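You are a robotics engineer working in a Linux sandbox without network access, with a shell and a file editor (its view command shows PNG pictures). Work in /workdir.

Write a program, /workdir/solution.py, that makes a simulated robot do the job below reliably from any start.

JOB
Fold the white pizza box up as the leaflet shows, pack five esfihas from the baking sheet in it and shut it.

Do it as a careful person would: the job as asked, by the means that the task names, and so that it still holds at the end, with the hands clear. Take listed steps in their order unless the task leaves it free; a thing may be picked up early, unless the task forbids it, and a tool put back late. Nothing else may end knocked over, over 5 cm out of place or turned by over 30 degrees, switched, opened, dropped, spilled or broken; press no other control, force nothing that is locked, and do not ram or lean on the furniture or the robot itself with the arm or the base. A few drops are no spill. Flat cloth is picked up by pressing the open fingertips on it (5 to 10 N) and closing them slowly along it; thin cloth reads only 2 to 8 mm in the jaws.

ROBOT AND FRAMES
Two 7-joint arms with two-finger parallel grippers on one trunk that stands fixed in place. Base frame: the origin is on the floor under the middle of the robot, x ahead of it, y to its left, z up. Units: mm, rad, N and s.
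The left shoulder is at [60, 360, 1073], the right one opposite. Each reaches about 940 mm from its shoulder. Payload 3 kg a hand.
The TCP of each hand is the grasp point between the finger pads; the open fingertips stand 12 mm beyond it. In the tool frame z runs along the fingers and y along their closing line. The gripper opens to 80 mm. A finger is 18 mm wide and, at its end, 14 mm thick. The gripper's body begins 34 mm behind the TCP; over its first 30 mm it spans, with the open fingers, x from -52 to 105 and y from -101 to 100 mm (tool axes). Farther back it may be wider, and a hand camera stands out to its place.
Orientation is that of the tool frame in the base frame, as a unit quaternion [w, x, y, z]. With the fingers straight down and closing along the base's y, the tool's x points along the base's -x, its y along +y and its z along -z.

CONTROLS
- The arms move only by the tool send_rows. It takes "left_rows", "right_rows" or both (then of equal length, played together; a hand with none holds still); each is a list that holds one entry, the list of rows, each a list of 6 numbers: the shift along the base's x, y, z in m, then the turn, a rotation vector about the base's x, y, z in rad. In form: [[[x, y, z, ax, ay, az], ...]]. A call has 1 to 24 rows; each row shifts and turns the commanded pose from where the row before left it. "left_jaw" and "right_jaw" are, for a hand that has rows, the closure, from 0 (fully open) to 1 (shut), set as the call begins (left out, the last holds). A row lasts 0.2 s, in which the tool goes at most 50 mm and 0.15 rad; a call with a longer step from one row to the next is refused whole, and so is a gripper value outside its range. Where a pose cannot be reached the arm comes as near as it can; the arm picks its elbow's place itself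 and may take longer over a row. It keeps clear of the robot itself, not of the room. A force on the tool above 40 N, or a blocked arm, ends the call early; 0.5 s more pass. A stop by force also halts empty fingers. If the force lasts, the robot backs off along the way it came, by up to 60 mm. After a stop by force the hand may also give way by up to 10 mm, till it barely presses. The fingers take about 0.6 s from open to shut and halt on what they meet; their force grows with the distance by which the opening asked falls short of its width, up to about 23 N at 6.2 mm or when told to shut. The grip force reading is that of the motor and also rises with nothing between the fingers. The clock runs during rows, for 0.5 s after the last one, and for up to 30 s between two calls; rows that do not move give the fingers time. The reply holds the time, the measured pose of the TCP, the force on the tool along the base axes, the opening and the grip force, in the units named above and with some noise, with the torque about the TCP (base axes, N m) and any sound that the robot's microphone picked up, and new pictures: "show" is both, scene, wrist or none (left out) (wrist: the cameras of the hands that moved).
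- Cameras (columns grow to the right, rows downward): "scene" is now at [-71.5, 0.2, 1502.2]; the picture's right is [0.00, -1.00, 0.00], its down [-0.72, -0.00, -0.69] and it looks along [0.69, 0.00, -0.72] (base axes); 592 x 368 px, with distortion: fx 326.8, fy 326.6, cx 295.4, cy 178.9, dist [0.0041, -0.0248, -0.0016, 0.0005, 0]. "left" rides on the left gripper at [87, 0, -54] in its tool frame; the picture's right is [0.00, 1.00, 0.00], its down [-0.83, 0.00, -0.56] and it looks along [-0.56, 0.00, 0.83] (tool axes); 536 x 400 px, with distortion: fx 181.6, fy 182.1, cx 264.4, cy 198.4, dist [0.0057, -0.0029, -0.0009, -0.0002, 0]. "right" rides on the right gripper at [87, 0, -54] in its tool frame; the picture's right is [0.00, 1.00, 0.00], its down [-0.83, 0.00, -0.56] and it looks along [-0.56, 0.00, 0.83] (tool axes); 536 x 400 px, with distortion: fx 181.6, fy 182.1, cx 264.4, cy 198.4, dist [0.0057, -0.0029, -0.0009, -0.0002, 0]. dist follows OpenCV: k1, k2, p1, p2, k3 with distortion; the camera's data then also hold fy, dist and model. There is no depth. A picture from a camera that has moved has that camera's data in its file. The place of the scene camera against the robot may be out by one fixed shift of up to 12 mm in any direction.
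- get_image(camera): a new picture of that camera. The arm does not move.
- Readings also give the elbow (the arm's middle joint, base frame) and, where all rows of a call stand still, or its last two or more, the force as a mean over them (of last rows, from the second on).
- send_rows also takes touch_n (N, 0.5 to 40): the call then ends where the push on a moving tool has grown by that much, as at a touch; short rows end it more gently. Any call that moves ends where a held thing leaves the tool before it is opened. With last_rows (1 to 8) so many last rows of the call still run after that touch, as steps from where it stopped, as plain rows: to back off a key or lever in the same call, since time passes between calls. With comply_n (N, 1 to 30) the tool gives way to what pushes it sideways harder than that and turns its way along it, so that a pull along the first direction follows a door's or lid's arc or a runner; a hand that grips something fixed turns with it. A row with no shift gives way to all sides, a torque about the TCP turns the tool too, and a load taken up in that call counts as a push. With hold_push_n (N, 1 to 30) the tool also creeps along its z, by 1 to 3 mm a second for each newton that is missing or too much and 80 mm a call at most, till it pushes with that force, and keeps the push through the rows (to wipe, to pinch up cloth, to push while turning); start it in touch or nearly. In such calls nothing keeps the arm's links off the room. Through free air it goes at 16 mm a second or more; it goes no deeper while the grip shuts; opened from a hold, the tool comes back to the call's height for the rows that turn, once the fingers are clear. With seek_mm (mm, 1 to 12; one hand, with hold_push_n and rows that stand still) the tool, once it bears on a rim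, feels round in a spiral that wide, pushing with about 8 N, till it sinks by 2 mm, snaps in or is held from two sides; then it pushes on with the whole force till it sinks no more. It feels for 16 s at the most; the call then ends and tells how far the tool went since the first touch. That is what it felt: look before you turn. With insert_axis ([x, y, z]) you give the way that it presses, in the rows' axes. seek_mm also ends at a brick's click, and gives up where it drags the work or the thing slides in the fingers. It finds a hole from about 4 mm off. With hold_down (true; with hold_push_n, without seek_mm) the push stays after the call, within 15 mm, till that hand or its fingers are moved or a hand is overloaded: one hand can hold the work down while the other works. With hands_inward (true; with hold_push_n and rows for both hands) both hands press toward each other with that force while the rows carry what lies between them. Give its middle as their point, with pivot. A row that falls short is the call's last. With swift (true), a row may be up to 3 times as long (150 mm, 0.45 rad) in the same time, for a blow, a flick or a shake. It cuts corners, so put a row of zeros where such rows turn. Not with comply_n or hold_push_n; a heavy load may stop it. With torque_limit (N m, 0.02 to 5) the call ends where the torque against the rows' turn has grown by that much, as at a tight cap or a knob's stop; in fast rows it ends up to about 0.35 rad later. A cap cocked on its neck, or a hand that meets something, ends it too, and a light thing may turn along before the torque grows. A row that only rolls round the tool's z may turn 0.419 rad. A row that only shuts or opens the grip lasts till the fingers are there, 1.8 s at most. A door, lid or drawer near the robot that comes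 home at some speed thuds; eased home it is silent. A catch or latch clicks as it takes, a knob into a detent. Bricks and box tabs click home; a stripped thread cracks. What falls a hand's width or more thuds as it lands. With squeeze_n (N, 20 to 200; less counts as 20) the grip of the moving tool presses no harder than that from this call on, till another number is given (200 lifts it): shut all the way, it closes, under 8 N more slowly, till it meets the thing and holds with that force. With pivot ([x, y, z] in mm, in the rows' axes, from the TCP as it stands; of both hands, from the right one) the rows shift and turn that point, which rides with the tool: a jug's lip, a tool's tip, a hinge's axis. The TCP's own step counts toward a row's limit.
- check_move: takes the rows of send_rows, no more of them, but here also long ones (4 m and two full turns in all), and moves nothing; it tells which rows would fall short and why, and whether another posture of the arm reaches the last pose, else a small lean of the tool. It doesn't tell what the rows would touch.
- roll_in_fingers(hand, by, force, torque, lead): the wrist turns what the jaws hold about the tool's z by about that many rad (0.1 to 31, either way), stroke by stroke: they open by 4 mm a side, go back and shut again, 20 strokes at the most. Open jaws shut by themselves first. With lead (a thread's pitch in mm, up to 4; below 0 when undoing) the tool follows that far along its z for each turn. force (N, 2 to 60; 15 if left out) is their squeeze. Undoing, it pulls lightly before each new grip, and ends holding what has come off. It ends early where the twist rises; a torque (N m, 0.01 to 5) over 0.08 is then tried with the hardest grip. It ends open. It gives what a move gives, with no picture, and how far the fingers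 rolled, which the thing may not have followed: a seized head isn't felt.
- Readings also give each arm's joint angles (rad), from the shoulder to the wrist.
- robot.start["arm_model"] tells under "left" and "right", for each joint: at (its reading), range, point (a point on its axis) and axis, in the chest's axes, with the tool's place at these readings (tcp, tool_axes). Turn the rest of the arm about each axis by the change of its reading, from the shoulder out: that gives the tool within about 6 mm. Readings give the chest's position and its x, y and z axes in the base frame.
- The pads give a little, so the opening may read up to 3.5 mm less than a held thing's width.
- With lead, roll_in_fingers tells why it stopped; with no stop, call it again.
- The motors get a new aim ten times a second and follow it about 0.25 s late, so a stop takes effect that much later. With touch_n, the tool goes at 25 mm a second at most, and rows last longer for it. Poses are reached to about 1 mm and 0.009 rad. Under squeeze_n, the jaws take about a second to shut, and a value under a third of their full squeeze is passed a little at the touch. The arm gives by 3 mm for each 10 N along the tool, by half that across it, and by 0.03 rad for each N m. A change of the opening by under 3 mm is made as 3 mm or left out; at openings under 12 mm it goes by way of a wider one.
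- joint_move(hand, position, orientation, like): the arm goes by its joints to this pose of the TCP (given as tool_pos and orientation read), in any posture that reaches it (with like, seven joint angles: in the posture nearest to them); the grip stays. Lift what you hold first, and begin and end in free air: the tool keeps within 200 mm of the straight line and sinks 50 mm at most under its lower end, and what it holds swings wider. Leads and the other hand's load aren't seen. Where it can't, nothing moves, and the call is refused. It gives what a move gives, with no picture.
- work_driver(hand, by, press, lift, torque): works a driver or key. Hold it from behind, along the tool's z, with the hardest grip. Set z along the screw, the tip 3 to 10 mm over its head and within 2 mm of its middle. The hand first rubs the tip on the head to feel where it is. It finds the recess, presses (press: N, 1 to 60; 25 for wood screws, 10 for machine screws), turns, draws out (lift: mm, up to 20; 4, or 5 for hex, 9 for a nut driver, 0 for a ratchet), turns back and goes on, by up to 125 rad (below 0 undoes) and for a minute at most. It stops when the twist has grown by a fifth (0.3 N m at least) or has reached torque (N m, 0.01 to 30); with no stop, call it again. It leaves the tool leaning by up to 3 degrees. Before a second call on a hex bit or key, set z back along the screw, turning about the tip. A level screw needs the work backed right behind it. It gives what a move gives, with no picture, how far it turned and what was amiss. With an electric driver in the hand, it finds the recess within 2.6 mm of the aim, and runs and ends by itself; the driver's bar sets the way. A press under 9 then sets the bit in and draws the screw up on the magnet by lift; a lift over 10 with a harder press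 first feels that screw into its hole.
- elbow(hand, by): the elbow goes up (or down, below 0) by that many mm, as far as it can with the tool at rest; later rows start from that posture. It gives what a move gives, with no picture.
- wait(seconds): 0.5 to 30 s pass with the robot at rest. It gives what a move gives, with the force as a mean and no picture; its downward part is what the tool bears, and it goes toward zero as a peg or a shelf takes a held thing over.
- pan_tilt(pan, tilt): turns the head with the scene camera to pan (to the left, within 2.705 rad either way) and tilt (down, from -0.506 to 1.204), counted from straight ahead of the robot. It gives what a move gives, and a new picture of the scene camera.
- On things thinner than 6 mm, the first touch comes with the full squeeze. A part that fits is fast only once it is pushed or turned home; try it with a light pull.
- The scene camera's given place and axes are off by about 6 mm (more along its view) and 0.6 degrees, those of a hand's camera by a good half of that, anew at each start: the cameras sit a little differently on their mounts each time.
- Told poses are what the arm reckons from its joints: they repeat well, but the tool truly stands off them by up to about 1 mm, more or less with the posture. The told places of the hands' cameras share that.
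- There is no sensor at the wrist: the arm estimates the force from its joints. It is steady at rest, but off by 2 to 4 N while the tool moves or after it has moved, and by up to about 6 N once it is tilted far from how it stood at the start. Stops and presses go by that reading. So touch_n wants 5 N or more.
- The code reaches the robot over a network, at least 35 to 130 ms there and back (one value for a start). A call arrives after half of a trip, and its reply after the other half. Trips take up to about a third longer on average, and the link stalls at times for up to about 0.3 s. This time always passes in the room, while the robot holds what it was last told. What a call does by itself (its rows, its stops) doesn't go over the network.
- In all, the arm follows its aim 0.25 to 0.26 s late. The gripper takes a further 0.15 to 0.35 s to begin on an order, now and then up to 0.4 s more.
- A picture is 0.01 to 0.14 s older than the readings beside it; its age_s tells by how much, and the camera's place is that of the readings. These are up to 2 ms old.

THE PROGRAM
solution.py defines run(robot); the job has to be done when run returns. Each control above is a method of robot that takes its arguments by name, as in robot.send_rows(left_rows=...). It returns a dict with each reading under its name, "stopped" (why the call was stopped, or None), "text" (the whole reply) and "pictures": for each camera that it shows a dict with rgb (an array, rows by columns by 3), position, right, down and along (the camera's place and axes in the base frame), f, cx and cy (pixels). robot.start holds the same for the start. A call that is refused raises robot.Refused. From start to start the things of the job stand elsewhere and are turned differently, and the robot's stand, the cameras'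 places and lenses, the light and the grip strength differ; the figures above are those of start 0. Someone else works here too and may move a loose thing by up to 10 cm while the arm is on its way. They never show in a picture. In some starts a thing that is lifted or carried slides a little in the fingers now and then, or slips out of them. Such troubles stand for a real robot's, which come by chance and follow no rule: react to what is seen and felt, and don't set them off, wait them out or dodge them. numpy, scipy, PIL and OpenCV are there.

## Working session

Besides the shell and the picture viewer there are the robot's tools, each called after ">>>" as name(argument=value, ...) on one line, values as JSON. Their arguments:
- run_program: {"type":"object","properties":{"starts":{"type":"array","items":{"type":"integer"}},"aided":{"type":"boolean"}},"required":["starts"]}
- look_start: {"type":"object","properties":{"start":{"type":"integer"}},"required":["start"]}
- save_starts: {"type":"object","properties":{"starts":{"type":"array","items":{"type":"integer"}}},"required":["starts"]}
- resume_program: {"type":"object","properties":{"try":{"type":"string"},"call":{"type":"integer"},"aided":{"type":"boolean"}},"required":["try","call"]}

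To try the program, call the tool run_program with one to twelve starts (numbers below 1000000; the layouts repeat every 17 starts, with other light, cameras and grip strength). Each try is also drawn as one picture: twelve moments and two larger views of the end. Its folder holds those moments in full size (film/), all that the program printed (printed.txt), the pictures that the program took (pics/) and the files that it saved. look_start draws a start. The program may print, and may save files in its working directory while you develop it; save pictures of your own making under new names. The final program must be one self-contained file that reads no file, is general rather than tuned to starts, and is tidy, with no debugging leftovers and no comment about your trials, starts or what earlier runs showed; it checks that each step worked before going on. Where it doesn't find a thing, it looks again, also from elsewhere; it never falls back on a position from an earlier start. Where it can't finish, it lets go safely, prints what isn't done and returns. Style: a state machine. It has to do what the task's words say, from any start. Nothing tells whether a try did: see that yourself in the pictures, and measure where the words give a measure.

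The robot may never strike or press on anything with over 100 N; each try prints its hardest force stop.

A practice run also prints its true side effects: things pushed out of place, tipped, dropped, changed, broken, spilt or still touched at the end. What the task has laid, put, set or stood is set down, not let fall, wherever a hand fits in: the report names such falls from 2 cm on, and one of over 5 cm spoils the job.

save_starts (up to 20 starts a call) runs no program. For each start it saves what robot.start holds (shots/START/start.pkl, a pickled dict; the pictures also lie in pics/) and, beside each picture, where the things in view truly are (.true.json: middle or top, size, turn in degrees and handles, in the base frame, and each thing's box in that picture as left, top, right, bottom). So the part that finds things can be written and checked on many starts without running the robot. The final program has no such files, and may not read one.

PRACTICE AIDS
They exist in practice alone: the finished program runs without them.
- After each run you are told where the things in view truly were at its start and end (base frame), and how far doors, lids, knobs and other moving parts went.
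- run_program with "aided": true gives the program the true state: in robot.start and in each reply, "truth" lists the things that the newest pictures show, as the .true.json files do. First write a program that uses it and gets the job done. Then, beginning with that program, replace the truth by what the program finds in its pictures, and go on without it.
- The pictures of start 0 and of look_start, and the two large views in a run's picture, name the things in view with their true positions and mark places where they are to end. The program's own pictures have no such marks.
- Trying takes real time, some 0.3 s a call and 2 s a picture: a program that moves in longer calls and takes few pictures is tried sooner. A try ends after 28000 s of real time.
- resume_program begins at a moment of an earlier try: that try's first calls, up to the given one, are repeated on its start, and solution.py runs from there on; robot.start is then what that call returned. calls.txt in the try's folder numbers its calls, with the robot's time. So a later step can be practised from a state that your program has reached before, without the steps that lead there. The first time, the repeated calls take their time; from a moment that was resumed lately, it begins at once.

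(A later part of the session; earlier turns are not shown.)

>>> run_program(starts=[123,130,131,132,135,122,134,154], aided=true)

```text
start 123: the program ran to its end; ended at 822 s after 381 calls; force stops 1, the hardest at 40 N; side effects: none; picture: runs/080_start123/film.png
truly, at the start (base frame, mm): white pizza box middle [574.0, 327.0, 742.0], turned -32.0 degrees; esfiha middle [511.0, -76.0, 753.0], turned -82.0 degrees; white pizza box inside top [575.0, 329.0, 743.0], turned -32.0 degrees; esfiha middle [592.0, -65.0, 753.0], turned 58.0 degrees; esfiha middle [561.0, -154.0, 753.0], turned -12.0 degrees; esfiha middle [646.0, -143.0, 753.0], turned 128.0 degrees; esfiha middle [674.0, -54.0, 753.0], turned -162.0 degrees; white pizza box left front ear middle [409.0, 285.0, 742.0], turned to -0.0 degrees (shut 90.0, open 0.0); white pizza box front wall middle [508.0, 224.0, 742.0], turned to -0.0 degrees (shut 90.0, open 0.0); white pizza box wall top middle [495.0, 204.0, 742.0], turned to -0.0 degrees (shut 90.0, open 0.0); white pizza box inner wall middle [483.0, 184.0, 742.0], turned to -0.0 degrees (shut 90.0, open 0.0); white pizza box left side middle [475.0, 390.0, 742.0], turned to 0.0 degrees (shut 90.0, open 0.0); baking sheet middle [598.0, -107.0, 745.0], turned -82.0 degrees; white pizza box right front ear middle [606.0, 160.0, 742.0], turned to -0.0 degrees (shut 90.0, open 0.0); white pizza box right side middle [673.0, 264.0, 742.0], turned to -0.0 degrees (shut 90.0, open 0.0); white pizza box left back ear middle [540.0, 492.0, 742.0], turned to 0.0 degrees (shut 90.0, open 0.0)
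truly, at the end (base frame, mm): white pizza box middle [502.0, 145.0, 741.0], turned 0.0 degrees; white pizza box inside top [502.0, 147.0, 743.0], turned 0.0 degrees; white pizza box wall top middle [501.0, 46.0, 783.0], turned to 80.3 degrees (shut 90.0, open 0.0); white pizza box left front ear middle [430.0, 47.0, 762.0], turned to 89.5 degrees (shut 90.0, open 0.0); white pizza box front wall middle [501.0, 43.0, 762.0], turned to 89.4 degrees (shut 90.0, open 0.0); white pizza box inner wall middle [501.0, 50.0, 764.0], turned to 98.6 degrees (shut 90.0, open 0.0); white pizza box lid flap middle [501.0, 54.0, 760.0], turned to 88.8 degrees (shut 90.0, open 0.0); white pizza box back wall middle [502.0, 246.0, 762.0], turned to 90.4 degrees (shut 90.0, open 0.0); white pizza box lid middle [502.0, 150.0, 779.0], turned to 91.6 degrees (shut 90.0, open 0.0); baking sheet middle [598.0, -107.0, 745.0], turned -82.0 degrees; white pizza box left lid wing middle [411.0, 148.0, 763.0], turned to 92.6 degrees (shut 90.0, open 0.0); white pizza box left side middle [405.0, 146.0, 762.0], turned to 89.2 degrees (shut 90.0, open 0.0); white pizza box right side middle [599.0, 144.0, 762.0], turned to 89.1 degrees (shut 90.0, open 0.0); checked towel middle [874.0, 400.0, 760.0], its own corners [[828.0, 492.0, 743.0], [896.0, 507.0, 741.0], [950.0, 464.0, 742.0], [816.0, 311.0, 766.0]], 21% lying open; leaflet middle [896.0, 69.0, 873.0], turned -100.0 degrees
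truly, parts that move: white pizza box left front ear turns from 90 (shut) to 0 (open) degrees: -0 at the start, -7.2 to 169.5 on the way, 89.5 at the end; white pizza box front wall turns from 90 (shut) to 0 (open) degrees: -0 at the start, -0.1 to 91.6 on the way, 89.4 at the end; white pizza box wall top turns from 90 (shut) to 0 (open) degrees: -0 at the start, -0.3 to 98.2 on the way, 80.3 at the end; white pizza box inner wall turns from 90 (shut) to 0 (open) degrees: -0 at the start, -0 to 112.4 on the way, 98.6 at the end; white pizza box left side turns from 90 (shut) to 0 (open) degrees: 0 at the start, 0 to 140.5 on the way, 89.2 at the end; white pizza box right front ear turns from 90 (shut) to 0 (open) degrees: -0 at the start, -0 to 166.7 on the way, 89.5 at the end; white pizza box right side turns from 90 (shut) to 0 (open) degrees: -0 at the start, -0 to 115.6 on the way, 89.1 at the end; white pizza box left back ear turns from 90 (shut) to 0 (open) degrees: 0 at the start, -7.4 to 168.4 on the way, 89.8 at the end
iron_near_wing: stopped in row 1 (left hand): the force on the tool passed its limit at 40 N (the readings are from after the stop); the commanded pose is now the measured one

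start 130: the program ran to its end; ended at 740 s after 342 calls; force stops 0; side effects: none; picture: runs/080_start130/film.png
truly, at the start (base frame, mm): white pizza box middle [641.0, 198.0, 741.0], turned -13.0 degrees; esfiha middle [586.0, -130.0, 753.0], turned -46.0 degrees; white pizza box inside top [642.0, 200.0, 743.0], turned -13.0 degrees; esfiha middle [569.0, -221.0, 753.0], turned 24.0 degrees; esfiha middle [648.0, -201.0, 753.0], turned -116.0 degrees; esfiha middle [670.0, -109.0, 753.0], turned 174.0 degrees; esfiha middle [728.0, -181.0, 753.0], turned 104.0 degrees; white pizza box back wall middle [668.0, 318.0, 741.0], turned to 0.0 degrees (shut 90.0, open 0.0); baking sheet middle [638.0, -160.0, 745.0], turned 104.0 degrees; white pizza box left back ear middle [554.0, 343.0, 741.0], turned to 0.0 degrees (shut 90.0, open 0.0); white pizza box left side middle [527.0, 224.0, 741.0], turned to 0.0 degrees (shut 90.0, open 0.0); white pizza box lid middle [694.0, 432.0, 741.0], turned to 0.0 degrees (shut 90.0, open 0.0); white pizza box right back ear middle [782.0, 291.0, 741.0], turned to 0.0 degrees (shut 90.0, open 0.0); white pizza box left lid wing middle [589.0, 458.0, 741.0], turned to 0.0 degrees (shut 90.0, open 0.0); white pizza box right side middle [756.0, 173.0, 741.0], turned to 0.0 degrees (shut 90.0, open 0.0); white pizza box right lid wing middle [800.0, 411.0, 741.0], turned to 0.0 degrees (shut 90.0, open 0.0)
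truly, at the end (base frame, mm): white pizza box middle [563.0, 146.0, 741.0], turned 1.0 degrees; white pizza box inside top [563.0, 148.0, 743.0], turned 1.0 degrees; white pizza box wall top middle [564.0, 48.0, 783.0], turned to 80.6 degrees (shut 90.0, open 0.0); white pizza box left front ear middle [493.0, 47.0, 762.0], turned to 89.5 degrees (shut 90.0, open 0.0); white pizza box front wall middle [564.0, 44.0, 762.0], turned to 89.4 degrees (shut 90.0, open 0.0); white pizza box inner wall middle [564.0, 51.0, 764.0], turned to 98.3 degrees (shut 90.0, open 0.0); white pizza box lid flap middle [564.0, 55.0, 760.0], turned to 88.8 degrees (shut 90.0, open 0.0); white pizza box back wall middle [561.0, 248.0, 762.0], turned to 90.3 degrees (shut 90.0, open 0.0); white pizza box lid middle [563.0, 151.0, 779.0], turned to 91.6 degrees (shut 90.0, open 0.0); white pizza box left side middle [466.0, 145.0, 762.0], turned to 89.2 degrees (shut 90.0, open 0.0); white pizza box left lid wing middle [471.0, 147.0, 763.0], turned to 92.0 degrees (shut 90.0, open 0.0); baking sheet middle [638.0, -160.0, 745.0], turned 104.0 degrees; white pizza box right side middle [660.0, 148.0, 762.0], turned to 89.1 degrees (shut 90.0, open 0.0); checked towel middle [924.0, 250.0, 760.0], its own corners [[879.0, 342.0, 742.0], [947.0, 356.0, 741.0], [1000.0, 314.0, 742.0], [867.0, 161.0, 766.0]], 21% lying open; leaflet middle [924.0, -182.0, 873.0], turned -90.0 degrees
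truly, parts that move: white pizza box back wall turns from 90 (shut) to 0 (open) degrees: 0 at the start, -3 to 90.6 on the way, 90.3 at the end; white pizza box left back ear turns from 90 (shut) to 0 (open) degrees: 0 at the start, -7.7 to 168.4 on the way, 89.7 at the end; white pizza box left side turns from 90 (shut) to 0 (open) degrees: 0 at the start, 0 to 140.5 on the way, 89.2 at the end; white pizza box lid turns from 90 (shut) to 0 (open) degrees: 0 at the start, -2 to 91.6 on the way, 91.6 at the end; white pizza box right back ear turns from 90 (shut) to 0 (open) degrees: 0 at the start, 0 to 164 on the way, 89.7 at the end; white pizza box left lid wing turns from 90 (shut) to 0 (open) degrees: 0 at the start, 0 to 172 on the way, 92 at the end; white pizza box right side turns from 90 (shut) to 0 (open) degrees: 0 at the start, 0 to 106.1 on the way, 89.1 at the end; white pizza box right lid wing turns from 90 (shut) to 0 (open) degrees: 0 at the start, 0 to 172 on the way, 91.4 at the end

start 131: the program ran to its end; ended at 316 s after 136 calls; force stops 0; side effects: none; picture: runs/080_start131/film.png
truly, at the start (base frame, mm): white pizza box middle [641.0, 264.0, 741.0], turned 2.0 degrees; esfiha middle [677.0, -204.0, 753.0], turned 106.0 degrees; white pizza box inside top [641.0, 265.0, 743.0], turned 2.0 degrees; esfiha middle [593.0, -183.0, 753.0], turned -34.0 degrees; esfiha middle [735.0, -133.0, 753.0], turned 176.0 degrees; esfiha middle [656.0, -112.0, 753.0], turned 36.0 degrees; esfiha middle [576.0, -92.0, 753.0], turned -104.0 degrees; white pizza box left side middle [524.0, 260.0, 741.0], turned to 0.0 degrees (shut 90.0, open 0.0); white pizza box left front ear middle [528.0, 137.0, 741.0],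 turned to 0.0 degrees (shut 90.0, open 0.0); white pizza box front wall middle [645.0, 142.0, 741.0], turned to -0.0 degrees (shut 90.0, open 0.0); white pizza box wall top middle [645.0, 118.0, 741.0], turned to 0.0 degrees (shut 90.0, open 0.0); white pizza box inner wall middle [646.0, 94.0, 741.0], turned to 0.0 degrees (shut 90.0, open 0.0); white pizza box left back ear middle [521.0, 382.0, 741.0], turned to 0.0 degrees (shut 90.0, open 0.0); white pizza box back wall middle [638.0, 386.0, 741.0], turned to -0.0 degrees (shut 90.0, open 0.0); white pizza box right side middle [758.0, 267.0, 741.0], turned to 0.0 degrees (shut 90.0, open 0.0); white pizza box right front ear middle [762.0, 143.0, 741.0], turned to 0.0 degrees (shut 90.0, open 0.0)
truly, at the end (base frame, mm): white pizza box middle [562.0, 227.0, 742.0], turned 0.0 degrees; esfiha middle [677.0, -204.0, 753.0], turned 106.0 degrees; white pizza box inside top [562.0, 228.0, 743.0], turned 0.0 degrees; esfiha middle [593.0, -183.0, 753.0], turned -34.0 degrees; esfiha middle [735.0, -133.0, 753.0], turned 176.0 degrees; esfiha middle [656.0, -112.0, 753.0], turned 36.0 degrees; esfiha middle [576.0, -92.0, 753.0], turned -104.0 degrees; white pizza box front wall middle [562.0, 104.0, 741.0], turned to 0.0 degrees (shut 90.0, open 0.0); white pizza box wall top middle [562.0, 80.0, 742.0], turned to 0.1 degrees (shut 90.0, open 0.0); white pizza box inner wall middle [561.0, 57.0, 742.0], turned to 0.0 degrees (shut 90.0, open 0.0); white pizza box right front ear middle [679.0, 102.0, 742.0], turned to 0.0 degrees (shut 90.0, open 0.0); white pizza box lid middle [564.0, 466.0, 741.0], turned to 0.0 degrees (shut 90.0, open 0.0); white pizza box back wall middle [563.0, 349.0, 742.0], turned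 to -0.0 degrees (shut 90.0, open 0.0); white pizza box left front ear middle [445.0, 103.0, 742.0], turned to 0.0 degrees (shut 90.0, open 0.0); white pizza box right lid wing middle [672.0, 468.0, 742.0], turned to 0.1 degrees (shut 90.0, open 0.0); white pizza box right side middle [680.0, 226.0, 742.0], turned to 0.0 degrees (shut 90.0, open 0.0)
truly, parts that move: white pizza box left side turns from 90 (shut) to 0 (open) degrees: 0 at the start, 0 to 0 on the way, 0 at the end; white pizza box left front ear turns from 90 (shut) to 0 (open) degrees: 0 at the start, 0 to 0 on the way, 0 at the end; white pizza box front wall turns from 90 (shut) to 0 (open) degrees: -0 at the start, -0 to -0 on the way, 0 at the end; white pizza box wall top turns from 90 (shut) to 0 (open) degrees: 0 at the start, 0 to 0.1 on the way, 0.1 at the end; white pizza box inner wall turns from 90 (shut) to 0 (open) degrees: 0 at the start, 0 to 0 on the way, 0 at the end; white pizza box left back ear turns from 90 (shut) to 0 (open) degrees: 0 at the start, 0 to 0 on the way, -0 at the end; white pizza box back wall turns from 90 (shut) to 0 (open) degrees: -0 at the start, -0.1 to -0 on the way, -0 at the end; white pizza box right side turns from 90 (shut) to 0 (open) degrees: 0 at the start, 0 to 0 on the way, 0 at the end
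calibrate: the box is not seen where it should be
calibrate: the box is not seen where it should be
calibrate: the box is not seen where it should be
calibrate: the box is not seen where it should be
calibrate: the box is not seen where it should be
calibrate: the box is not seen where it should be
SETBACK calibrate 136 the box is not seen where it should be

start 132: the program ran to its end; ended at 740 s after 347 calls; force stops 0; side effects: none; picture: runs/080_start132/film.png
truly, at the start (base frame, mm): white pizza box middle [590.0, 247.0, 741.0], turned -6.0 degrees; esfiha middle [684.0, -195.0, 753.0], turned 75.0 degrees; white pizza box inside top [590.0, 249.0, 743.0], turned -6.0 degrees; esfiha middle [604.0, -242.0, 753.0], turned 5.0 degrees; esfiha middle [589.0, -79.0, 753.0], turned -75.0 degrees; esfiha middle [596.0, -160.0, 753.0], turned 145.0 degrees; esfiha middle [676.0, -110.0, 753.0], turned -145.0 degrees; white pizza box front wall middle [576.0, 125.0, 741.0], turned to -0.0 degrees (shut 90.0, open 0.0); white pizza box wall top middle [573.0, 102.0, 741.0], turned to 0.0 degrees (shut 90.0, open 0.0); white pizza box right side middle [706.0, 234.0, 741.0], turned to 0.0 degrees (shut 90.0, open 0.0); white pizza box inner wall middle [571.0, 78.0, 741.0], turned to 0.0 degrees (shut 90.0, open 0.0); white pizza box right front ear middle [692.0, 111.0, 741.0], turned to 0.0 degrees (shut 90.0, open 0.0); white pizza box left side middle [473.0, 260.0, 741.0], turned to 0.0 degrees (shut 90.0, open 0.0); white pizza box left front ear middle [460.0, 137.0, 741.0], turned to 0.0 degrees (shut 90.0, open 0.0); baking sheet middle [638.0, -156.0, 745.0], turned 5.0 degrees; white pizza box back wall middle [603.0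, 369.0, 741.0], turned to -0.0 degrees (shut 90.0, open 0.0)
truly, at the end (base frame, mm): white pizza box middle [515.0, 143.0, 741.0], turned 0.0 degrees; white pizza box inside top [515.0, 145.0, 743.0], turned 0.0 degrees; white pizza box wall top middle [515.0, 45.0, 783.0], turned to 81.8 degrees (shut 90.0, open 0.0); white pizza box left front ear middle [444.0, 45.0, 762.0], turned to 89.5 degrees (shut 90.0, open 0.0); white pizza box front wall middle [515.0, 42.0, 762.0], turned to 89.3 degrees (shut 90.0, open 0.0); white pizza box inner wall middle [515.0, 49.0, 763.0], turned to 97.2 degrees (shut 90.0, open 0.0); white pizza box lid flap middle [515.0, 52.0, 761.0], turned to 89.3 degrees (shut 90.0, open 0.0); white pizza box back wall middle [514.0, 245.0, 762.0], turned to 90.4 degrees (shut 90.0, open 0.0); white pizza box lid middle [515.0, 148.0, 780.0], turned to 91.1 degrees (shut 90.0, open 0.0); white pizza box left lid wing middle [423.0, 145.0, 764.0], turned to 91.0 degrees (shut 90.0, open 0.0); white pizza box left side middle [418.0, 143.0, 762.0], turned to 89.1 degrees (shut 90.0, open 0.0); white pizza box right side middle [612.0, 144.0, 762.0], turned to 89.1 degrees (shut 90.0, open 0.0); baking sheet middle [638.0, -156.0, 745.0], turned 5.0 degrees; checked towel middle [874.0, 300.0, 758.0], its own corners [[828.0, 392.0, 742.0], [897.0, 409.0, 741.0], [951.0, 364.0, 742.0], [811.0, 212.0, 766.0]], 22% lying open
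truly, parts that move: white pizza box front wall turns from 90 (shut) to 0 (open) degrees: -0 at the start, -0 to 91.7 on the way, 89.3 at the end; white pizza box wall top turns from 90 (shut) to 0 (open) degrees: 0 at the start, 0 to 98.3 on the way, 81.8 at the end; white pizza box right side turns from 90 (shut) to 0 (open) degrees: 0 at the start, 0 to 117.5 on the way, 89.1 at the end; white pizza box inner wall turns from 90 (shut) to 0 (open) degrees: 0 at the start, 0 to 112.9 on the way, 97.2 at the end; white pizza box right front ear turns from 90 (shut) to 0 (open) degrees: 0 at the start, 0 to 169.4 on the way, 89.5 at the end; white pizza box left side turns from 90 (shut) to 0 (open) degrees: 0 at the start, 0 to 140.5 on the way, 89.1 at the end; white pizza box left front ear turns from 90 (shut) to 0 (open) degrees: 0 at the start, -8.1 to 168.3 on the way, 89.5 at the end; white pizza box back wall turns from 90 (shut) to 0 (open) degrees: -0 at the start, -2.6 to 90.6 on the way, 90.4 at the end

start 135: the program ran to its end; ended at 826 s after 363 calls; force stops 0; side effects: none; picture: runs/080_start135/film.png
truly, at the start (base frame, mm): white pizza box middle [643.0, 248.0, 741.0], turned -27.0 degrees; esfiha middle [648.0, -191.0, 753.0], turned -73.0 degrees; white pizza box inside top [644.0, 249.0, 743.0], turned -27.0 degrees; esfiha middle [604.0, -260.0, 753.0], turned 67.0 degrees; esfiha middle [693.0, -122.0, 753.0], turned 147.0 degrees; esfiha middle [601.0, -110.0, 753.0], turned -143.0 degrees; esfiha middle [554.0, -182.0, 753.0], turned -3.0 degrees; baking sheet middle [613.0, -169.0, 745.0], turned 147.0 degrees; white pizza box front wall middle [588.0, 139.0, 741.0], turned to -0.0 degrees (shut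 90.0, open 0.0); white pizza box wall top middle [577.0, 117.0, 741.0], turned to 0.0 degrees (shut 90.0, open 0.0); white pizza box inner wall middle [567.0, 96.0, 741.0], turned to 0.0 degrees (shut 90.0, open 0.0); white pizza box left front ear middle [483.0, 190.0, 741.0], turned to 0.0 degrees (shut 90.0, open 0.0); white pizza box left side middle [538.0, 301.0, 741.0], turned to 0.0 degrees (shut 90.0, open 0.0); white pizza box right front ear middle [692.0, 85.0, 741.0], turned to 0.0 degrees (shut 90.0, open 0.0); white pizza box right side middle [748.0, 195.0, 741.0], turned to 0.0 degrees (shut 90.0, open 0.0); leaflet middle [924.0, -96.0, 873.0], turned -99.0 degrees
truly, at the end (base frame, mm): white pizza box middle [566.0, 147.0, 741.0], turned 0.0 degrees; white pizza box inside top [566.0, 149.0, 743.0], turned 0.0 degrees; white pizza box wall top middle [565.0, 49.0, 783.0], turned to 80.9 degrees (shut 90.0, open 0.0); white pizza box left front ear middle [494.0, 49.0, 762.0], turned to 89.5 degrees (shut 90.0, open 0.0); white pizza box front wall middle [565.0, 46.0, 762.0], turned to 89.4 degrees (shut 90.0, open 0.0); white pizza box inner wall middle [565.0, 53.0, 763.0], turned to 98.0 degrees (shut 90.0, open 0.0); white pizza box lid flap middle [565.0, 56.0, 761.0], turned to 89.2 degrees (shut 90.0, open 0.0); white pizza box back wall middle [566.0, 249.0, 762.0], turned to 90.3 degrees (shut 90.0, open 0.0); white pizza box lid middle [566.0, 152.0, 780.0], turned to 91.2 degrees (shut 90.0, open 0.0); white pizza box left lid wing middle [474.0, 150.0, 764.0], turned to 92.2 degrees (shut 90.0, open 0.0); white pizza box left side middle [469.0, 148.0, 762.0], turned to 89.1 degrees (shut 90.0, open 0.0); baking sheet middle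 [613.0, -169.0, 745.0], turned 147.0 degrees; white pizza box right side middle [663.0, 147.0, 762.0], turned to 89.1 degrees (shut 90.0, open 0.0); checked towel middle [924.0, 299.0, 759.0], its own corners [[879.0, 392.0, 742.0], [946.0, 406.0, 741.0], [1000.0, 364.0, 742.0], [863.0, 210.0, 766.0]], 21% lying open; leaflet middle [924.0, -96.0, 873.0], turned -99.0 degrees
truly, parts that move: white pizza box front wall turns from 90 (shut) to 0 (open) degrees: -0 at the start, -0.1 to 91.6 on the way, 89.4 at the end; white pizza box wall top turns from 90 (shut) to 0 (open) degrees: 0 at the start, 0 to 98 on the way, 80.9 at the end; white pizza box inner wall turns from 90 (shut) to 0 (open) degrees: 0 at the start, 0 to 110.1 on the way, 98 at the end; white pizza box left front ear turns from 90 (shut) to 0 (open) degrees: 0 at the start, -9.2 to 167.3 on the way, 89.5 at the end; white pizza box left side turns from 90 (shut) to 0 (open) degrees: 0 at the start, 0 to 141 on the way, 89.1 at the end; white pizza box right front ear turns from 90 (shut) to 0 (open) degrees: 0 at the start, 0 to 166 on the way, 89.5 at the end; white pizza box right side turns from 90 (shut) to 0 (open) degrees: 0 at the start, 0 to 114.1 on the way, 89.1 at the end; white pizza box left back ear turns from 90 (shut) to 0 (open) degrees: 0 at the start, -9.5 to 168.7 on the way, 89.7 at the end

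start 122: the program ran to its end; ended at 818 s after 373 calls; force stops 0; side effects: none; picture: runs/080_start122/film.png
truly, at the start (base frame, mm): white pizza box middle [639.0, 300.0, 742.0], turned -15.0 degrees; esfiha middle [696.0, -39.0, 753.0], turned 107.0 degrees; white pizza box inside top [639.0, 302.0, 744.0], turned -15.0 degrees; esfiha middle [552.0, 5.0, 753.0], turned -43.0 degrees; esfiha middle [539.0, -87.0, 753.0], turned 27.0 degrees; esfiha middle [634.0, 30.0, 753.0], turned 177.0 degrees; esfiha middle [617.0, -63.0, 753.0], turned -113.0 degrees; white pizza box left side middle [526.0, 331.0, 742.0], turned to 0.0 degrees (shut 90.0, open 0.0); white pizza box left front ear middle [493.0, 211.0, 742.0], turned to 0.0 degrees (shut 90.0, open 0.0); baking sheet middle [605.0, -23.0, 745.0], turned 107.0 degrees; white pizza box left back ear middle [559.0, 448.0, 742.0], turned to -0.0 degrees (shut 90.0, open 0.0); white pizza box front wall middle [607.0, 182.0, 742.0], turned to -0.0 degrees (shut 90.0, open 0.0); white pizza box wall top middle [600.0, 159.0, 742.0], turned to -0.0 degrees (shut 90.0, open 0.0); white pizza box inner wall middle [594.0, 136.0, 742.0], turned to -0.0 degrees (shut 90.0, open 0.0); white pizza box back wall middle [671.0, 418.0, 742.0], turned to -0.0 degrees (shut 90.0, open 0.0); white pizza box right side middle [752.0, 269.0, 742.0], turned to -0.0 degrees (shut 90.0, open 0.0)
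truly, at the end (base frame, mm): white pizza box middle [516.0, 188.0, 741.0], turned 0.0 degrees; white pizza box inside top [516.0, 190.0, 743.0], turned 0.0 degrees; white pizza box wall top middle [516.0, 90.0, 783.0], turned to 80.9 degrees (shut 90.0, open 0.0); white pizza box left front ear middle [444.0, 90.0, 762.0], turned to 89.5 degrees (shut 90.0, open 0.0); white pizza box front wall middle [515.0, 86.0, 762.0], turned to 89.4 degrees (shut 90.0, open 0.0); white pizza box inner wall middle [516.0, 93.0, 763.0], turned to 98.0 degrees (shut 90.0, open 0.0); white pizza box lid flap middle [516.0, 97.0, 760.0], turned to 88.8 degrees (shut 90.0, open 0.0); white pizza box back wall middle [517.0, 290.0, 762.0], turned to 90.3 degrees (shut 90.0, open 0.0); baking sheet middle [605.0, -23.0, 745.0], turned 107.0 degrees; white pizza box lid middle [516.0, 193.0, 779.0], turned to 91.6 degrees (shut 90.0, open 0.0); white pizza box left side middle [419.0, 189.0, 762.0], turned to 89.2 degrees (shut 90.0, open 0.0); white pizza box left lid wing middle [425.0, 191.0, 763.0], turned to 91.6 degrees (shut 90.0, open 0.0); white pizza box right side middle [613.0, 188.0, 762.0], turned to 89.1 degrees (shut 90.0, open 0.0); checked towel middle [873.0, 400.0, 759.0], its own corners [[826.0, 491.0, 743.0], [895.0, 506.0, 741.0], [950.0, 464.0, 742.0], [815.0, 309.0, 766.0]], 21% lying open; leaflet middle [902.0, 16.0, 873.0], turned -93.0 degrees
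truly, parts that move: white pizza box left side turns from 90 (shut) to 0 (open) degrees: 0 at the start, 0 to 141.1 on the way, 89.2 at the end; white pizza box left front ear turns from 90 (shut) to 0 (open) degrees: 0 at the start, -9 to 167.3 on the way, 89.5 at the end; white pizza box left back ear turns from 90 (shut) to 0 (open) degrees: -0 at the start, -9.2 to 169.1 on the way, 89.7 at the end; white pizza box front wall turns from 90 (shut) to 0 (open) degrees: -0 at the start, -0 to 91.6 on the way, 89.4 at the end; white pizza box wall top turns from 90 (shut) to 0 (open) degrees: -0 at the start, -0 to 98 on the way, 80.9 at the end; white pizza box inner wall turns from 90 (shut) to 0 (open) degrees: -0 at the start, -0 to 115.2 on the way, 98 at the end; white pizza box back wall turns from 90 (shut) to 0 (open) degrees: -0 at the start, -2.9 to 90.6 on the way, 90.3 at the end; white pizza box right side turns from 90 (shut) to 0 (open) degrees: -0 at the start, -0 to 115.4 on the way, 89.1 at the end
pack: the esfiha has moved

start 134: the program ran to its end; ended at 847 s after 379 calls; force stops 1, the hardest at 40 N; side effects: none; picture: runs/080_start134/film.png
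truly, at the start (base frame, mm): white pizza box middle [657.0, 292.0, 741.0], turned 8.0 degrees; esfiha middle [478.0, -97.0, 753.0], turned -15.0 degrees; white pizza box inside top [657.0, 294.0, 743.0], turned 8.0 degrees; esfiha middle [549.0, -38.0, 753.0], turned -85.0 degrees; esfiha middle [627.0, -74.0, 753.0], turned 135.0 degrees; esfiha middle [552.0, -132.0, 753.0], turned -155.0 degrees; esfiha middle [626.0, -167.0, 753.0], turned 65.0 degrees; white pizza box left side middle [541.0, 277.0, 741.0], turned to 0.0 degrees (shut 90.0, open 0.0); white pizza box left back ear middle [525.0, 397.0, 741.0], turned to 0.0 degrees (shut 90.0, open 0.0); white pizza box back wall middle [641.0, 413.0, 741.0], turned to 0.0 degrees (shut 90.0, open 0.0); baking sheet middle [570.0, -94.0, 745.0], turned 65.0 degrees; white pizza box left front ear middle [558.0, 154.0, 741.0], turned to 0.0 degrees (shut 90.0, open 0.0); leaflet middle [869.0, -94.0, 873.0], turned -94.0 degrees; white pizza box front wall middle [673.0, 171.0, 741.0], turned to -0.0 degrees (shut 90.0, open 0.0); white pizza box wall top middle [677.0, 147.0, 741.0], turned to 0.0 degrees (shut 90.0, open 0.0); white pizza box left lid wing middle [518.0, 518.0, 741.0], turned to 0.0 degrees (shut 90.0, open 0.0)
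truly, at the end (base frame, mm): white pizza box middle [517.0, 163.0, 741.0], turned 1.0 degrees; white pizza box inside top [517.0, 165.0, 743.0], turned 1.0 degrees; white pizza box wall top middle [518.0, 65.0, 783.0], turned to 80.6 degrees (shut 90.0, open 0.0); white pizza box left front ear middle [447.0, 64.0, 762.0], turned to 89.5 degrees (shut 90.0, open 0.0); white pizza box front wall middle [518.0, 61.0, 762.0], turned to 89.4 degrees (shut 90.0, open 0.0); white pizza box inner wall middle [518.0, 68.0, 764.0], turned to 98.3 degrees (shut 90.0, open 0.0); white pizza box lid flap middle [518.0, 72.0, 760.0], turned to 88.9 degrees (shut 90.0, open 0.0); white pizza box back wall middle [516.0, 265.0, 762.0], turned to 90.4 degrees (shut 90.0, open 0.0); baking sheet middle [570.0, -94.0, 745.0], turned 65.0 degrees; white pizza box lid middle [517.0, 168.0, 779.0], turned to 91.5 degrees (shut 90.0, open 0.0); white pizza box left side middle [420.0, 162.0, 762.0], turned to 89.2 degrees (shut 90.0, open 0.0); white pizza box left lid wing middle [425.0, 165.0, 763.0], turned to 91.7 degrees (shut 90.0, open 0.0); white pizza box right side middle [614.0, 164.0, 762.0], turned to 89.1 degrees (shut 90.0, open 0.0); leaflet middle [869.0, -94.0, 873.0], turned -94.0 degrees; checked towel middle [874.0, 349.0, 759.0], its own corners [[829.0, 442.0, 742.0], [897.0, 456.0, 741.0], [951.0, 414.0, 742.0], [811.0, 261.0, 765.0]], 22% lying open
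truly, parts that move: white pizza box left side turns from 90 (shut) to 0 (open) degrees: 0 at the start, 0 to 141.4 on the way, 89.2 at the end; white pizza box left back ear turns from 90 (shut) to 0 (open) degrees: 0 at the start, -10.3 to 170.6 on the way, 89.8 at the end; white pizza box back wall turns from 90 (shut) to 0 (open) degrees: 0 at the start, -2.8 to 90.6 on the way, 90.4 at the end; white pizza box left front ear turns from 90 (shut) to 0 (open) degrees: 0 at the start, -10.1 to 167.4 on the way, 89.5 at the end; white pizza box front wall turns from 90 (shut) to 0 (open) degrees: -0 at the start, -0 to 90.8 on the way, 89.4 at the end; white pizza box wall top turns from 90 (shut) to 0 (open) degrees: 0 at the start, 0 to 98.3 on the way, 80.6 at the end; white pizza box left lid wing turns from 90 (shut) to 0 (open) degrees: 0 at the start, 0 to 172 on the way, 91.7 at the end; white pizza box inner wall turns from 90 (shut) to 0 (open) degrees: 0 at the start, 0 to 114.9 on the way, 98.3 at the end
iron_near_wing: stopped in row 1 (left hand): the force on the tool passed its limit at 40 N (the readings are from after the stop); the commanded pose is now the measured one

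start 154: the program ran to its end; ended at 324 s after 99 calls; force stops 0; side effects: none; picture: runs/080_start154/film.png
truly, at the start (base frame, mm): white pizza box middle [642.0, 258.0, 745.0], turned -32.0 degrees; esfiha middle [672.0, -180.0, 753.0], turned 145.0 degrees; white pizza box inside top [643.0, 259.0, 747.0], turned -32.0 degrees; esfiha middle [556.0, -63.0, 753.0], turned -135.0 degrees; esfiha middle [614.0, -122.0, 753.0], turned 5.0 degrees; esfiha middle [524.0, -150.0, 753.0], turned -65.0 degrees; esfiha middle [584.0, -211.0, 753.0], turned 75.0 degrees; white pizza box front wall middle [578.0, 153.0, 745.0], turned to -0.0 degrees (shut 90.0, open 0.0); white pizza box wall top middle [566.0, 133.0, 744.0], turned to -0.0 degrees (shut 90.0, open 0.0); white pizza box inner wall middle [553.0, 113.0, 744.0], turned to -0.0 degrees (shut 90.0, open 0.0); white pizza box right front ear middle [677.0, 91.0, 747.0], turned to -0.0 degrees (shut 90.0, open 0.0); baking sheet middle [584.0, -151.0, 745.0], turned -135.0 degrees; white pizza box left front ear middle [478.0, 213.0, 742.0], turned to 0.2 degrees (shut 90.0, open 0.0); white pizza box right side middle [742.0, 196.0, 748.0], turned to -0.0 degrees (shut 90.0, open 0.0); white pizza box left side middle [543.0, 319.0, 742.0], turned to 0.1 degrees (shut 90.0, open 0.0); white pizza box back wall middle [706.0, 362.0, 746.0], turned to 0.0 degrees (shut 90.0, open 0.0)
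truly, at the end (base frame, mm): white pizza box middle [618.0, 227.0, 743.0], turned -33.0 degrees; esfiha middle [670.0, -185.0, 753.0], turned 149.0 degrees; white pizza box inside top [619.0, 228.0, 744.0], turned -33.0 degrees; esfiha middle [547.0, -76.0, 753.0], turned -132.0 degrees; esfiha middle [608.0, -130.0, 753.0], turned 8.0 degrees; esfiha middle [521.0, -164.0, 753.0], turned -62.0 degrees; white pizza box left side middle [527.0, 286.0, 758.0], turned to 53.1 degrees (shut 90.0, open 0.0); white pizza box left back ear middle [592.0, 388.0, 758.0], turned to -0.0 degrees (shut 90.0, open 0.0); white pizza box left front ear middle [460.0, 181.0, 758.0], turned to 0.9 degrees (shut 90.0, open 0.0); white pizza box front wall middle [552.0, 124.0, 743.0], turned to 0.5 degrees (shut 90.0, open 0.0); white pizza box back wall middle [684.0, 330.0, 743.0], turned to 0.2 degrees (shut 90.0, open 0.0); white pizza box wall top middle [539.0, 104.0, 743.0], turned to 0.2 degrees (shut 90.0, open 0.0); white pizza box inner wall middle [527.0, 84.0, 743.0], turned to 0.1 degrees (shut 90.0, open 0.0); white pizza box left lid wing middle [659.0, 489.0, 742.0], turned to 0.7 degrees (shut 90.0, open 0.0); white pizza box right side middle [717.0, 164.0, 744.0], turned to 0.5 degrees (shut 90.0, open 0.0); white pizza box lid middle [748.0, 428.0, 743.0], turned to -0.5 degrees (shut 90.0, open 0.0)
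truly, parts that move: white pizza box front wall turns from 90 (shut) to 0 (open) degrees: -0 at the start, -0 to 1.3 on the way, 0.5 at the end; white pizza box wall top turns from 90 (shut) to 0 (open) degrees: -0 at the start, -0 to 0.4 on the way, 0.2 at the end; white pizza box inner wall turns from 90 (shut) to 0 (open) degrees: -0 at the start, -0 to 0.1 on the way, 0.1 at the end; white pizza box right front ear turns from 90 (shut) to 0 (open) degrees: -0 at the start, -0 to 1.1 on the way, 0.9 at the end; white pizza box left front ear turns from 90 (shut) to 0 (open) degrees: 0.2 at the start, 0.2 to 1.4 on the way, 0.9 at the end; white pizza box right side turns from 90 (shut) to 0 (open) degrees: -0 at the start, -0 to 0.6 on the way, 0.5 at the end; white pizza box left side turns from 90 (shut) to 0 (open) degrees: 0.1 at the start, 0.1 to 106.4 on the way, 53.1 at the end; white pizza box back wall turns from 90 (shut) to 0 (open) degrees: 0 at the start, -0.8 to 3.2 on the way, 0.2 at the end
The towel is caught on the card.
Not done: the far side, and all that comes after.
```

```bash
cd /workdir; grep -E "^(STATE|LOOK|SETBACK|MOUNTS)" runs/080_start131/log.txt | cut -c1-220 | head -50; ls runs/080_start131
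```

```text
STATE survey at call 0 t=0 table 740.0 edge None sheet None clock 51:50
STATE overhang at call 4 t=2 table 740.0 edge [478.2  -1.4] sheet [ 623.7 -147.    73.5] clock 52:35
LOOK 7 err [12.5 -1.   0.3 -0.9] agr 0.46 n2 4s 
STATE calibrate at call 22 t=81 table 739.7 edge [478.2  -1.4] sheet [ 623.7 -147.    73.5] clock 54:52
LOOK 25 err [-15.2  -3.   -1.   -0.5] agr 0.48 n2 3s 
LOOK 30 err [15.1  2.3 -1.  -0.2] agr 0.43 n3 4s 
LOOKFAIL
LOOK 34 err [15.1  2.3 -1.  -0.2] agr 0.17 n3 5s 
SETBACK calibrate the box is not seen where it should be JL [-0.   0.1 -0.1  2.3  0.2  0.8 -1.9] JR [ 0.4  0.6  0.4  1.7 -0.1  0.8 -0.8]
STATE regroup at call 34 t=101 table 739.7 edge [478.2  -1.4] sheet [ 623.7 -147.    73.5] clock 55:38
LOOK 38 err [14.2  2.  -1.  -0.7] agr 0.45 n3 7s 
STATE calibrate at call 38 t=110 table 739.7 edge [478.2  -1.4] sheet [ 623.7 -147.    73.5] clock 56:01
LOOK 42 err [15.9 -2.5 -1.  -1. ] agr 0.50 n3 4s 
LOOK 47 err [15.6  2.  -1.  -0.3] agr 0.47 n3 4s 
LOOKFAIL
LOOK 51 err [15.6  2.  -1.  -0.3] agr 0.18 n3 3s 
SETBACK calibrate the box is not seen where it should be JL [-0.1  0.1 -0.1  2.3  0.2  0.8 -1.9] JR [ 0.3  0.6  0.4  1.7 -0.1  0.8 -0.8]
STATE regroup at call 51 t=137 table 739.7 edge [478.2  -1.4] sheet [ 623.7 -147.    73.5] clock 56:54
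LOOK 55 err [14.8 -3.4 -1.  -1. ] agr 0.39 n3 6s 
STATE calibrate at call 55 t=144 table 739.7 edge [478.2  -1.4] sheet [ 623.7 -147.    73.5] clock 57:15
LOOK 59 err [15.9 -1.9 -1.  -1. ] agr 0.50 n3 5s 
LOOK 64 err [15.7  1.6 -1.  -0.4] agr 0.48 n3 4s 
LOOKFAIL
LOOK 68 err [15.7  1.6 -1.  -0.4] agr 0.19 n3 4s 
SETBACK calibrate the box is not seen where it should be JL [-0.1  0.1 -0.1  2.3  0.2  0.8 -1.9] JR [ 0.3  0.6  0.5  1.7 -0.2  0.8 -0.8]
STATE regroup at call 68 t=172 table 739.7 edge [478.2  -1.4] sheet [ 623.7 -147.    73.5] clock 58:17
LOOK 72 err [13.6 -2.6 -1.  -0.8] agr 0.38 n3 6s 
STATE calibrate at call 72 t=180 table 739.7 edge [478.2  -1.4] sheet [ 623.7 -147.    73.5] clock 58:36
LOOK 76 err [16. -2. -1. -1.] agr 0.50 n3 4s 
LOOK 81 err [15.4  1.7 -1.  -0.4] agr 0.49 n3 4s 
LOOKFAIL
LOOK 85 err [15.4  1.7 -1.  -0.4] agr 0.19 n3 4s 
SETBACK calibrate the box is not seen where it should be JL [-0.1  0.1 -0.1  2.3  0.2  0.8 -1.9] JR [ 0.3  0.6  0.5  1.7 -0.2  0.8 -0.8]
STATE regroup at call 85 t=206 table 739.7 edge [478.2  -1.4] sheet [ 623.7 -147.    73.5] clock 59:26
LOOK 89 err [14.2 -3.3 -1.  -0.8] agr 0.42 n3 6s 
STATE calibrate at call 89 t=214 table 739.7 edge [478.2  -1.4] sheet [ 623.7 -147.    73.5] clock 59:43
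LOOK 93 err [16. -2. -1. -1.] agr 0.50 n3 4s 
LOOK 98 err [15.3  1.2 -1.  -0.5] agr 0.51 n3 4s 
LOOKFAIL
LOOK 102 err [15.3  1.2 -1.  -0.5] agr 0.20 n3 4s 
SETBACK calibrate the box is not seen where it should be JL [-0.1  0.1 -0.   2.3  0.2  0.8 -1.9] JR [ 0.3  0.6  0.5  1.7 -0.2  0.8 -0.8]
STATE regroup at call 102 t=241 table 739.7 edge [478.2  -1.4] sheet [ 623.7 -147.    73.5] clock 00:25
LOOK 106 err [-16.1  -2.9  -1.   -0.7] agr 0.41 n3 6s 
STATE calibrate at call 106 t=248 table 739.7 edge [478.2  -1.4] sheet [ 623.7 -147.    73.5] clock 00:40
LOOK 110 err [16.  -2.2 -1.  -1. ] agr 0.44 n3 4s 
LOOK 115 err [15.2  1.5 -1.  -0.5] agr 0.49 n3 5s 
LOOKFAIL
LOOK 119 err [15.2  1.5 -1.  -0.5] agr 0.19 n3 5s 
SETBACK calibrate the box is not seen where it should be JL [-0.1  0.1 -0.1  2.3  0.2  0.8 -1.9] JR [ 0.3  0.6  0.5  1.7 -0.2  0.8 -0.7]
STATE regroup at call 119 t=276 table 739.7 edge [478.2  -1.4] sheet [ 623.7 -147.    73.5] clock 01:26
calls.txt
film
film.png
log.txt
look_007.pkl
look_025.pkl
look_030.pkl
look_034.pkl
look_038.pkl
look_042.pkl
look_047.pkl
look_051.pkl
look_055.pkl
look_059.pkl
look_064.pkl
look_068.pkl
look_072.pkl
look_076.pkl
look_081.pkl
look_085.pkl
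look_089.pkl
look_093.pkl
look_098.pkl
look_102.pkl
look_106.pkl
look_110.pkl
look_115.pkl
look_119.pkl
look_123.pkl
look_127.pkl
look_132.pkl
look_136.pkl
pics
printed.txt
solution.py
state_000.pkl
state_004.pkl
state_022.pkl
state_034.pkl
state_038.pkl
state_051.pkl
state_055.pkl
state_068.pkl
state_072.pkl
state_085.pkl
state_089.pkl
state_102.pkl
state_106.pkl
state_119.pkl
state_123.pkl
```

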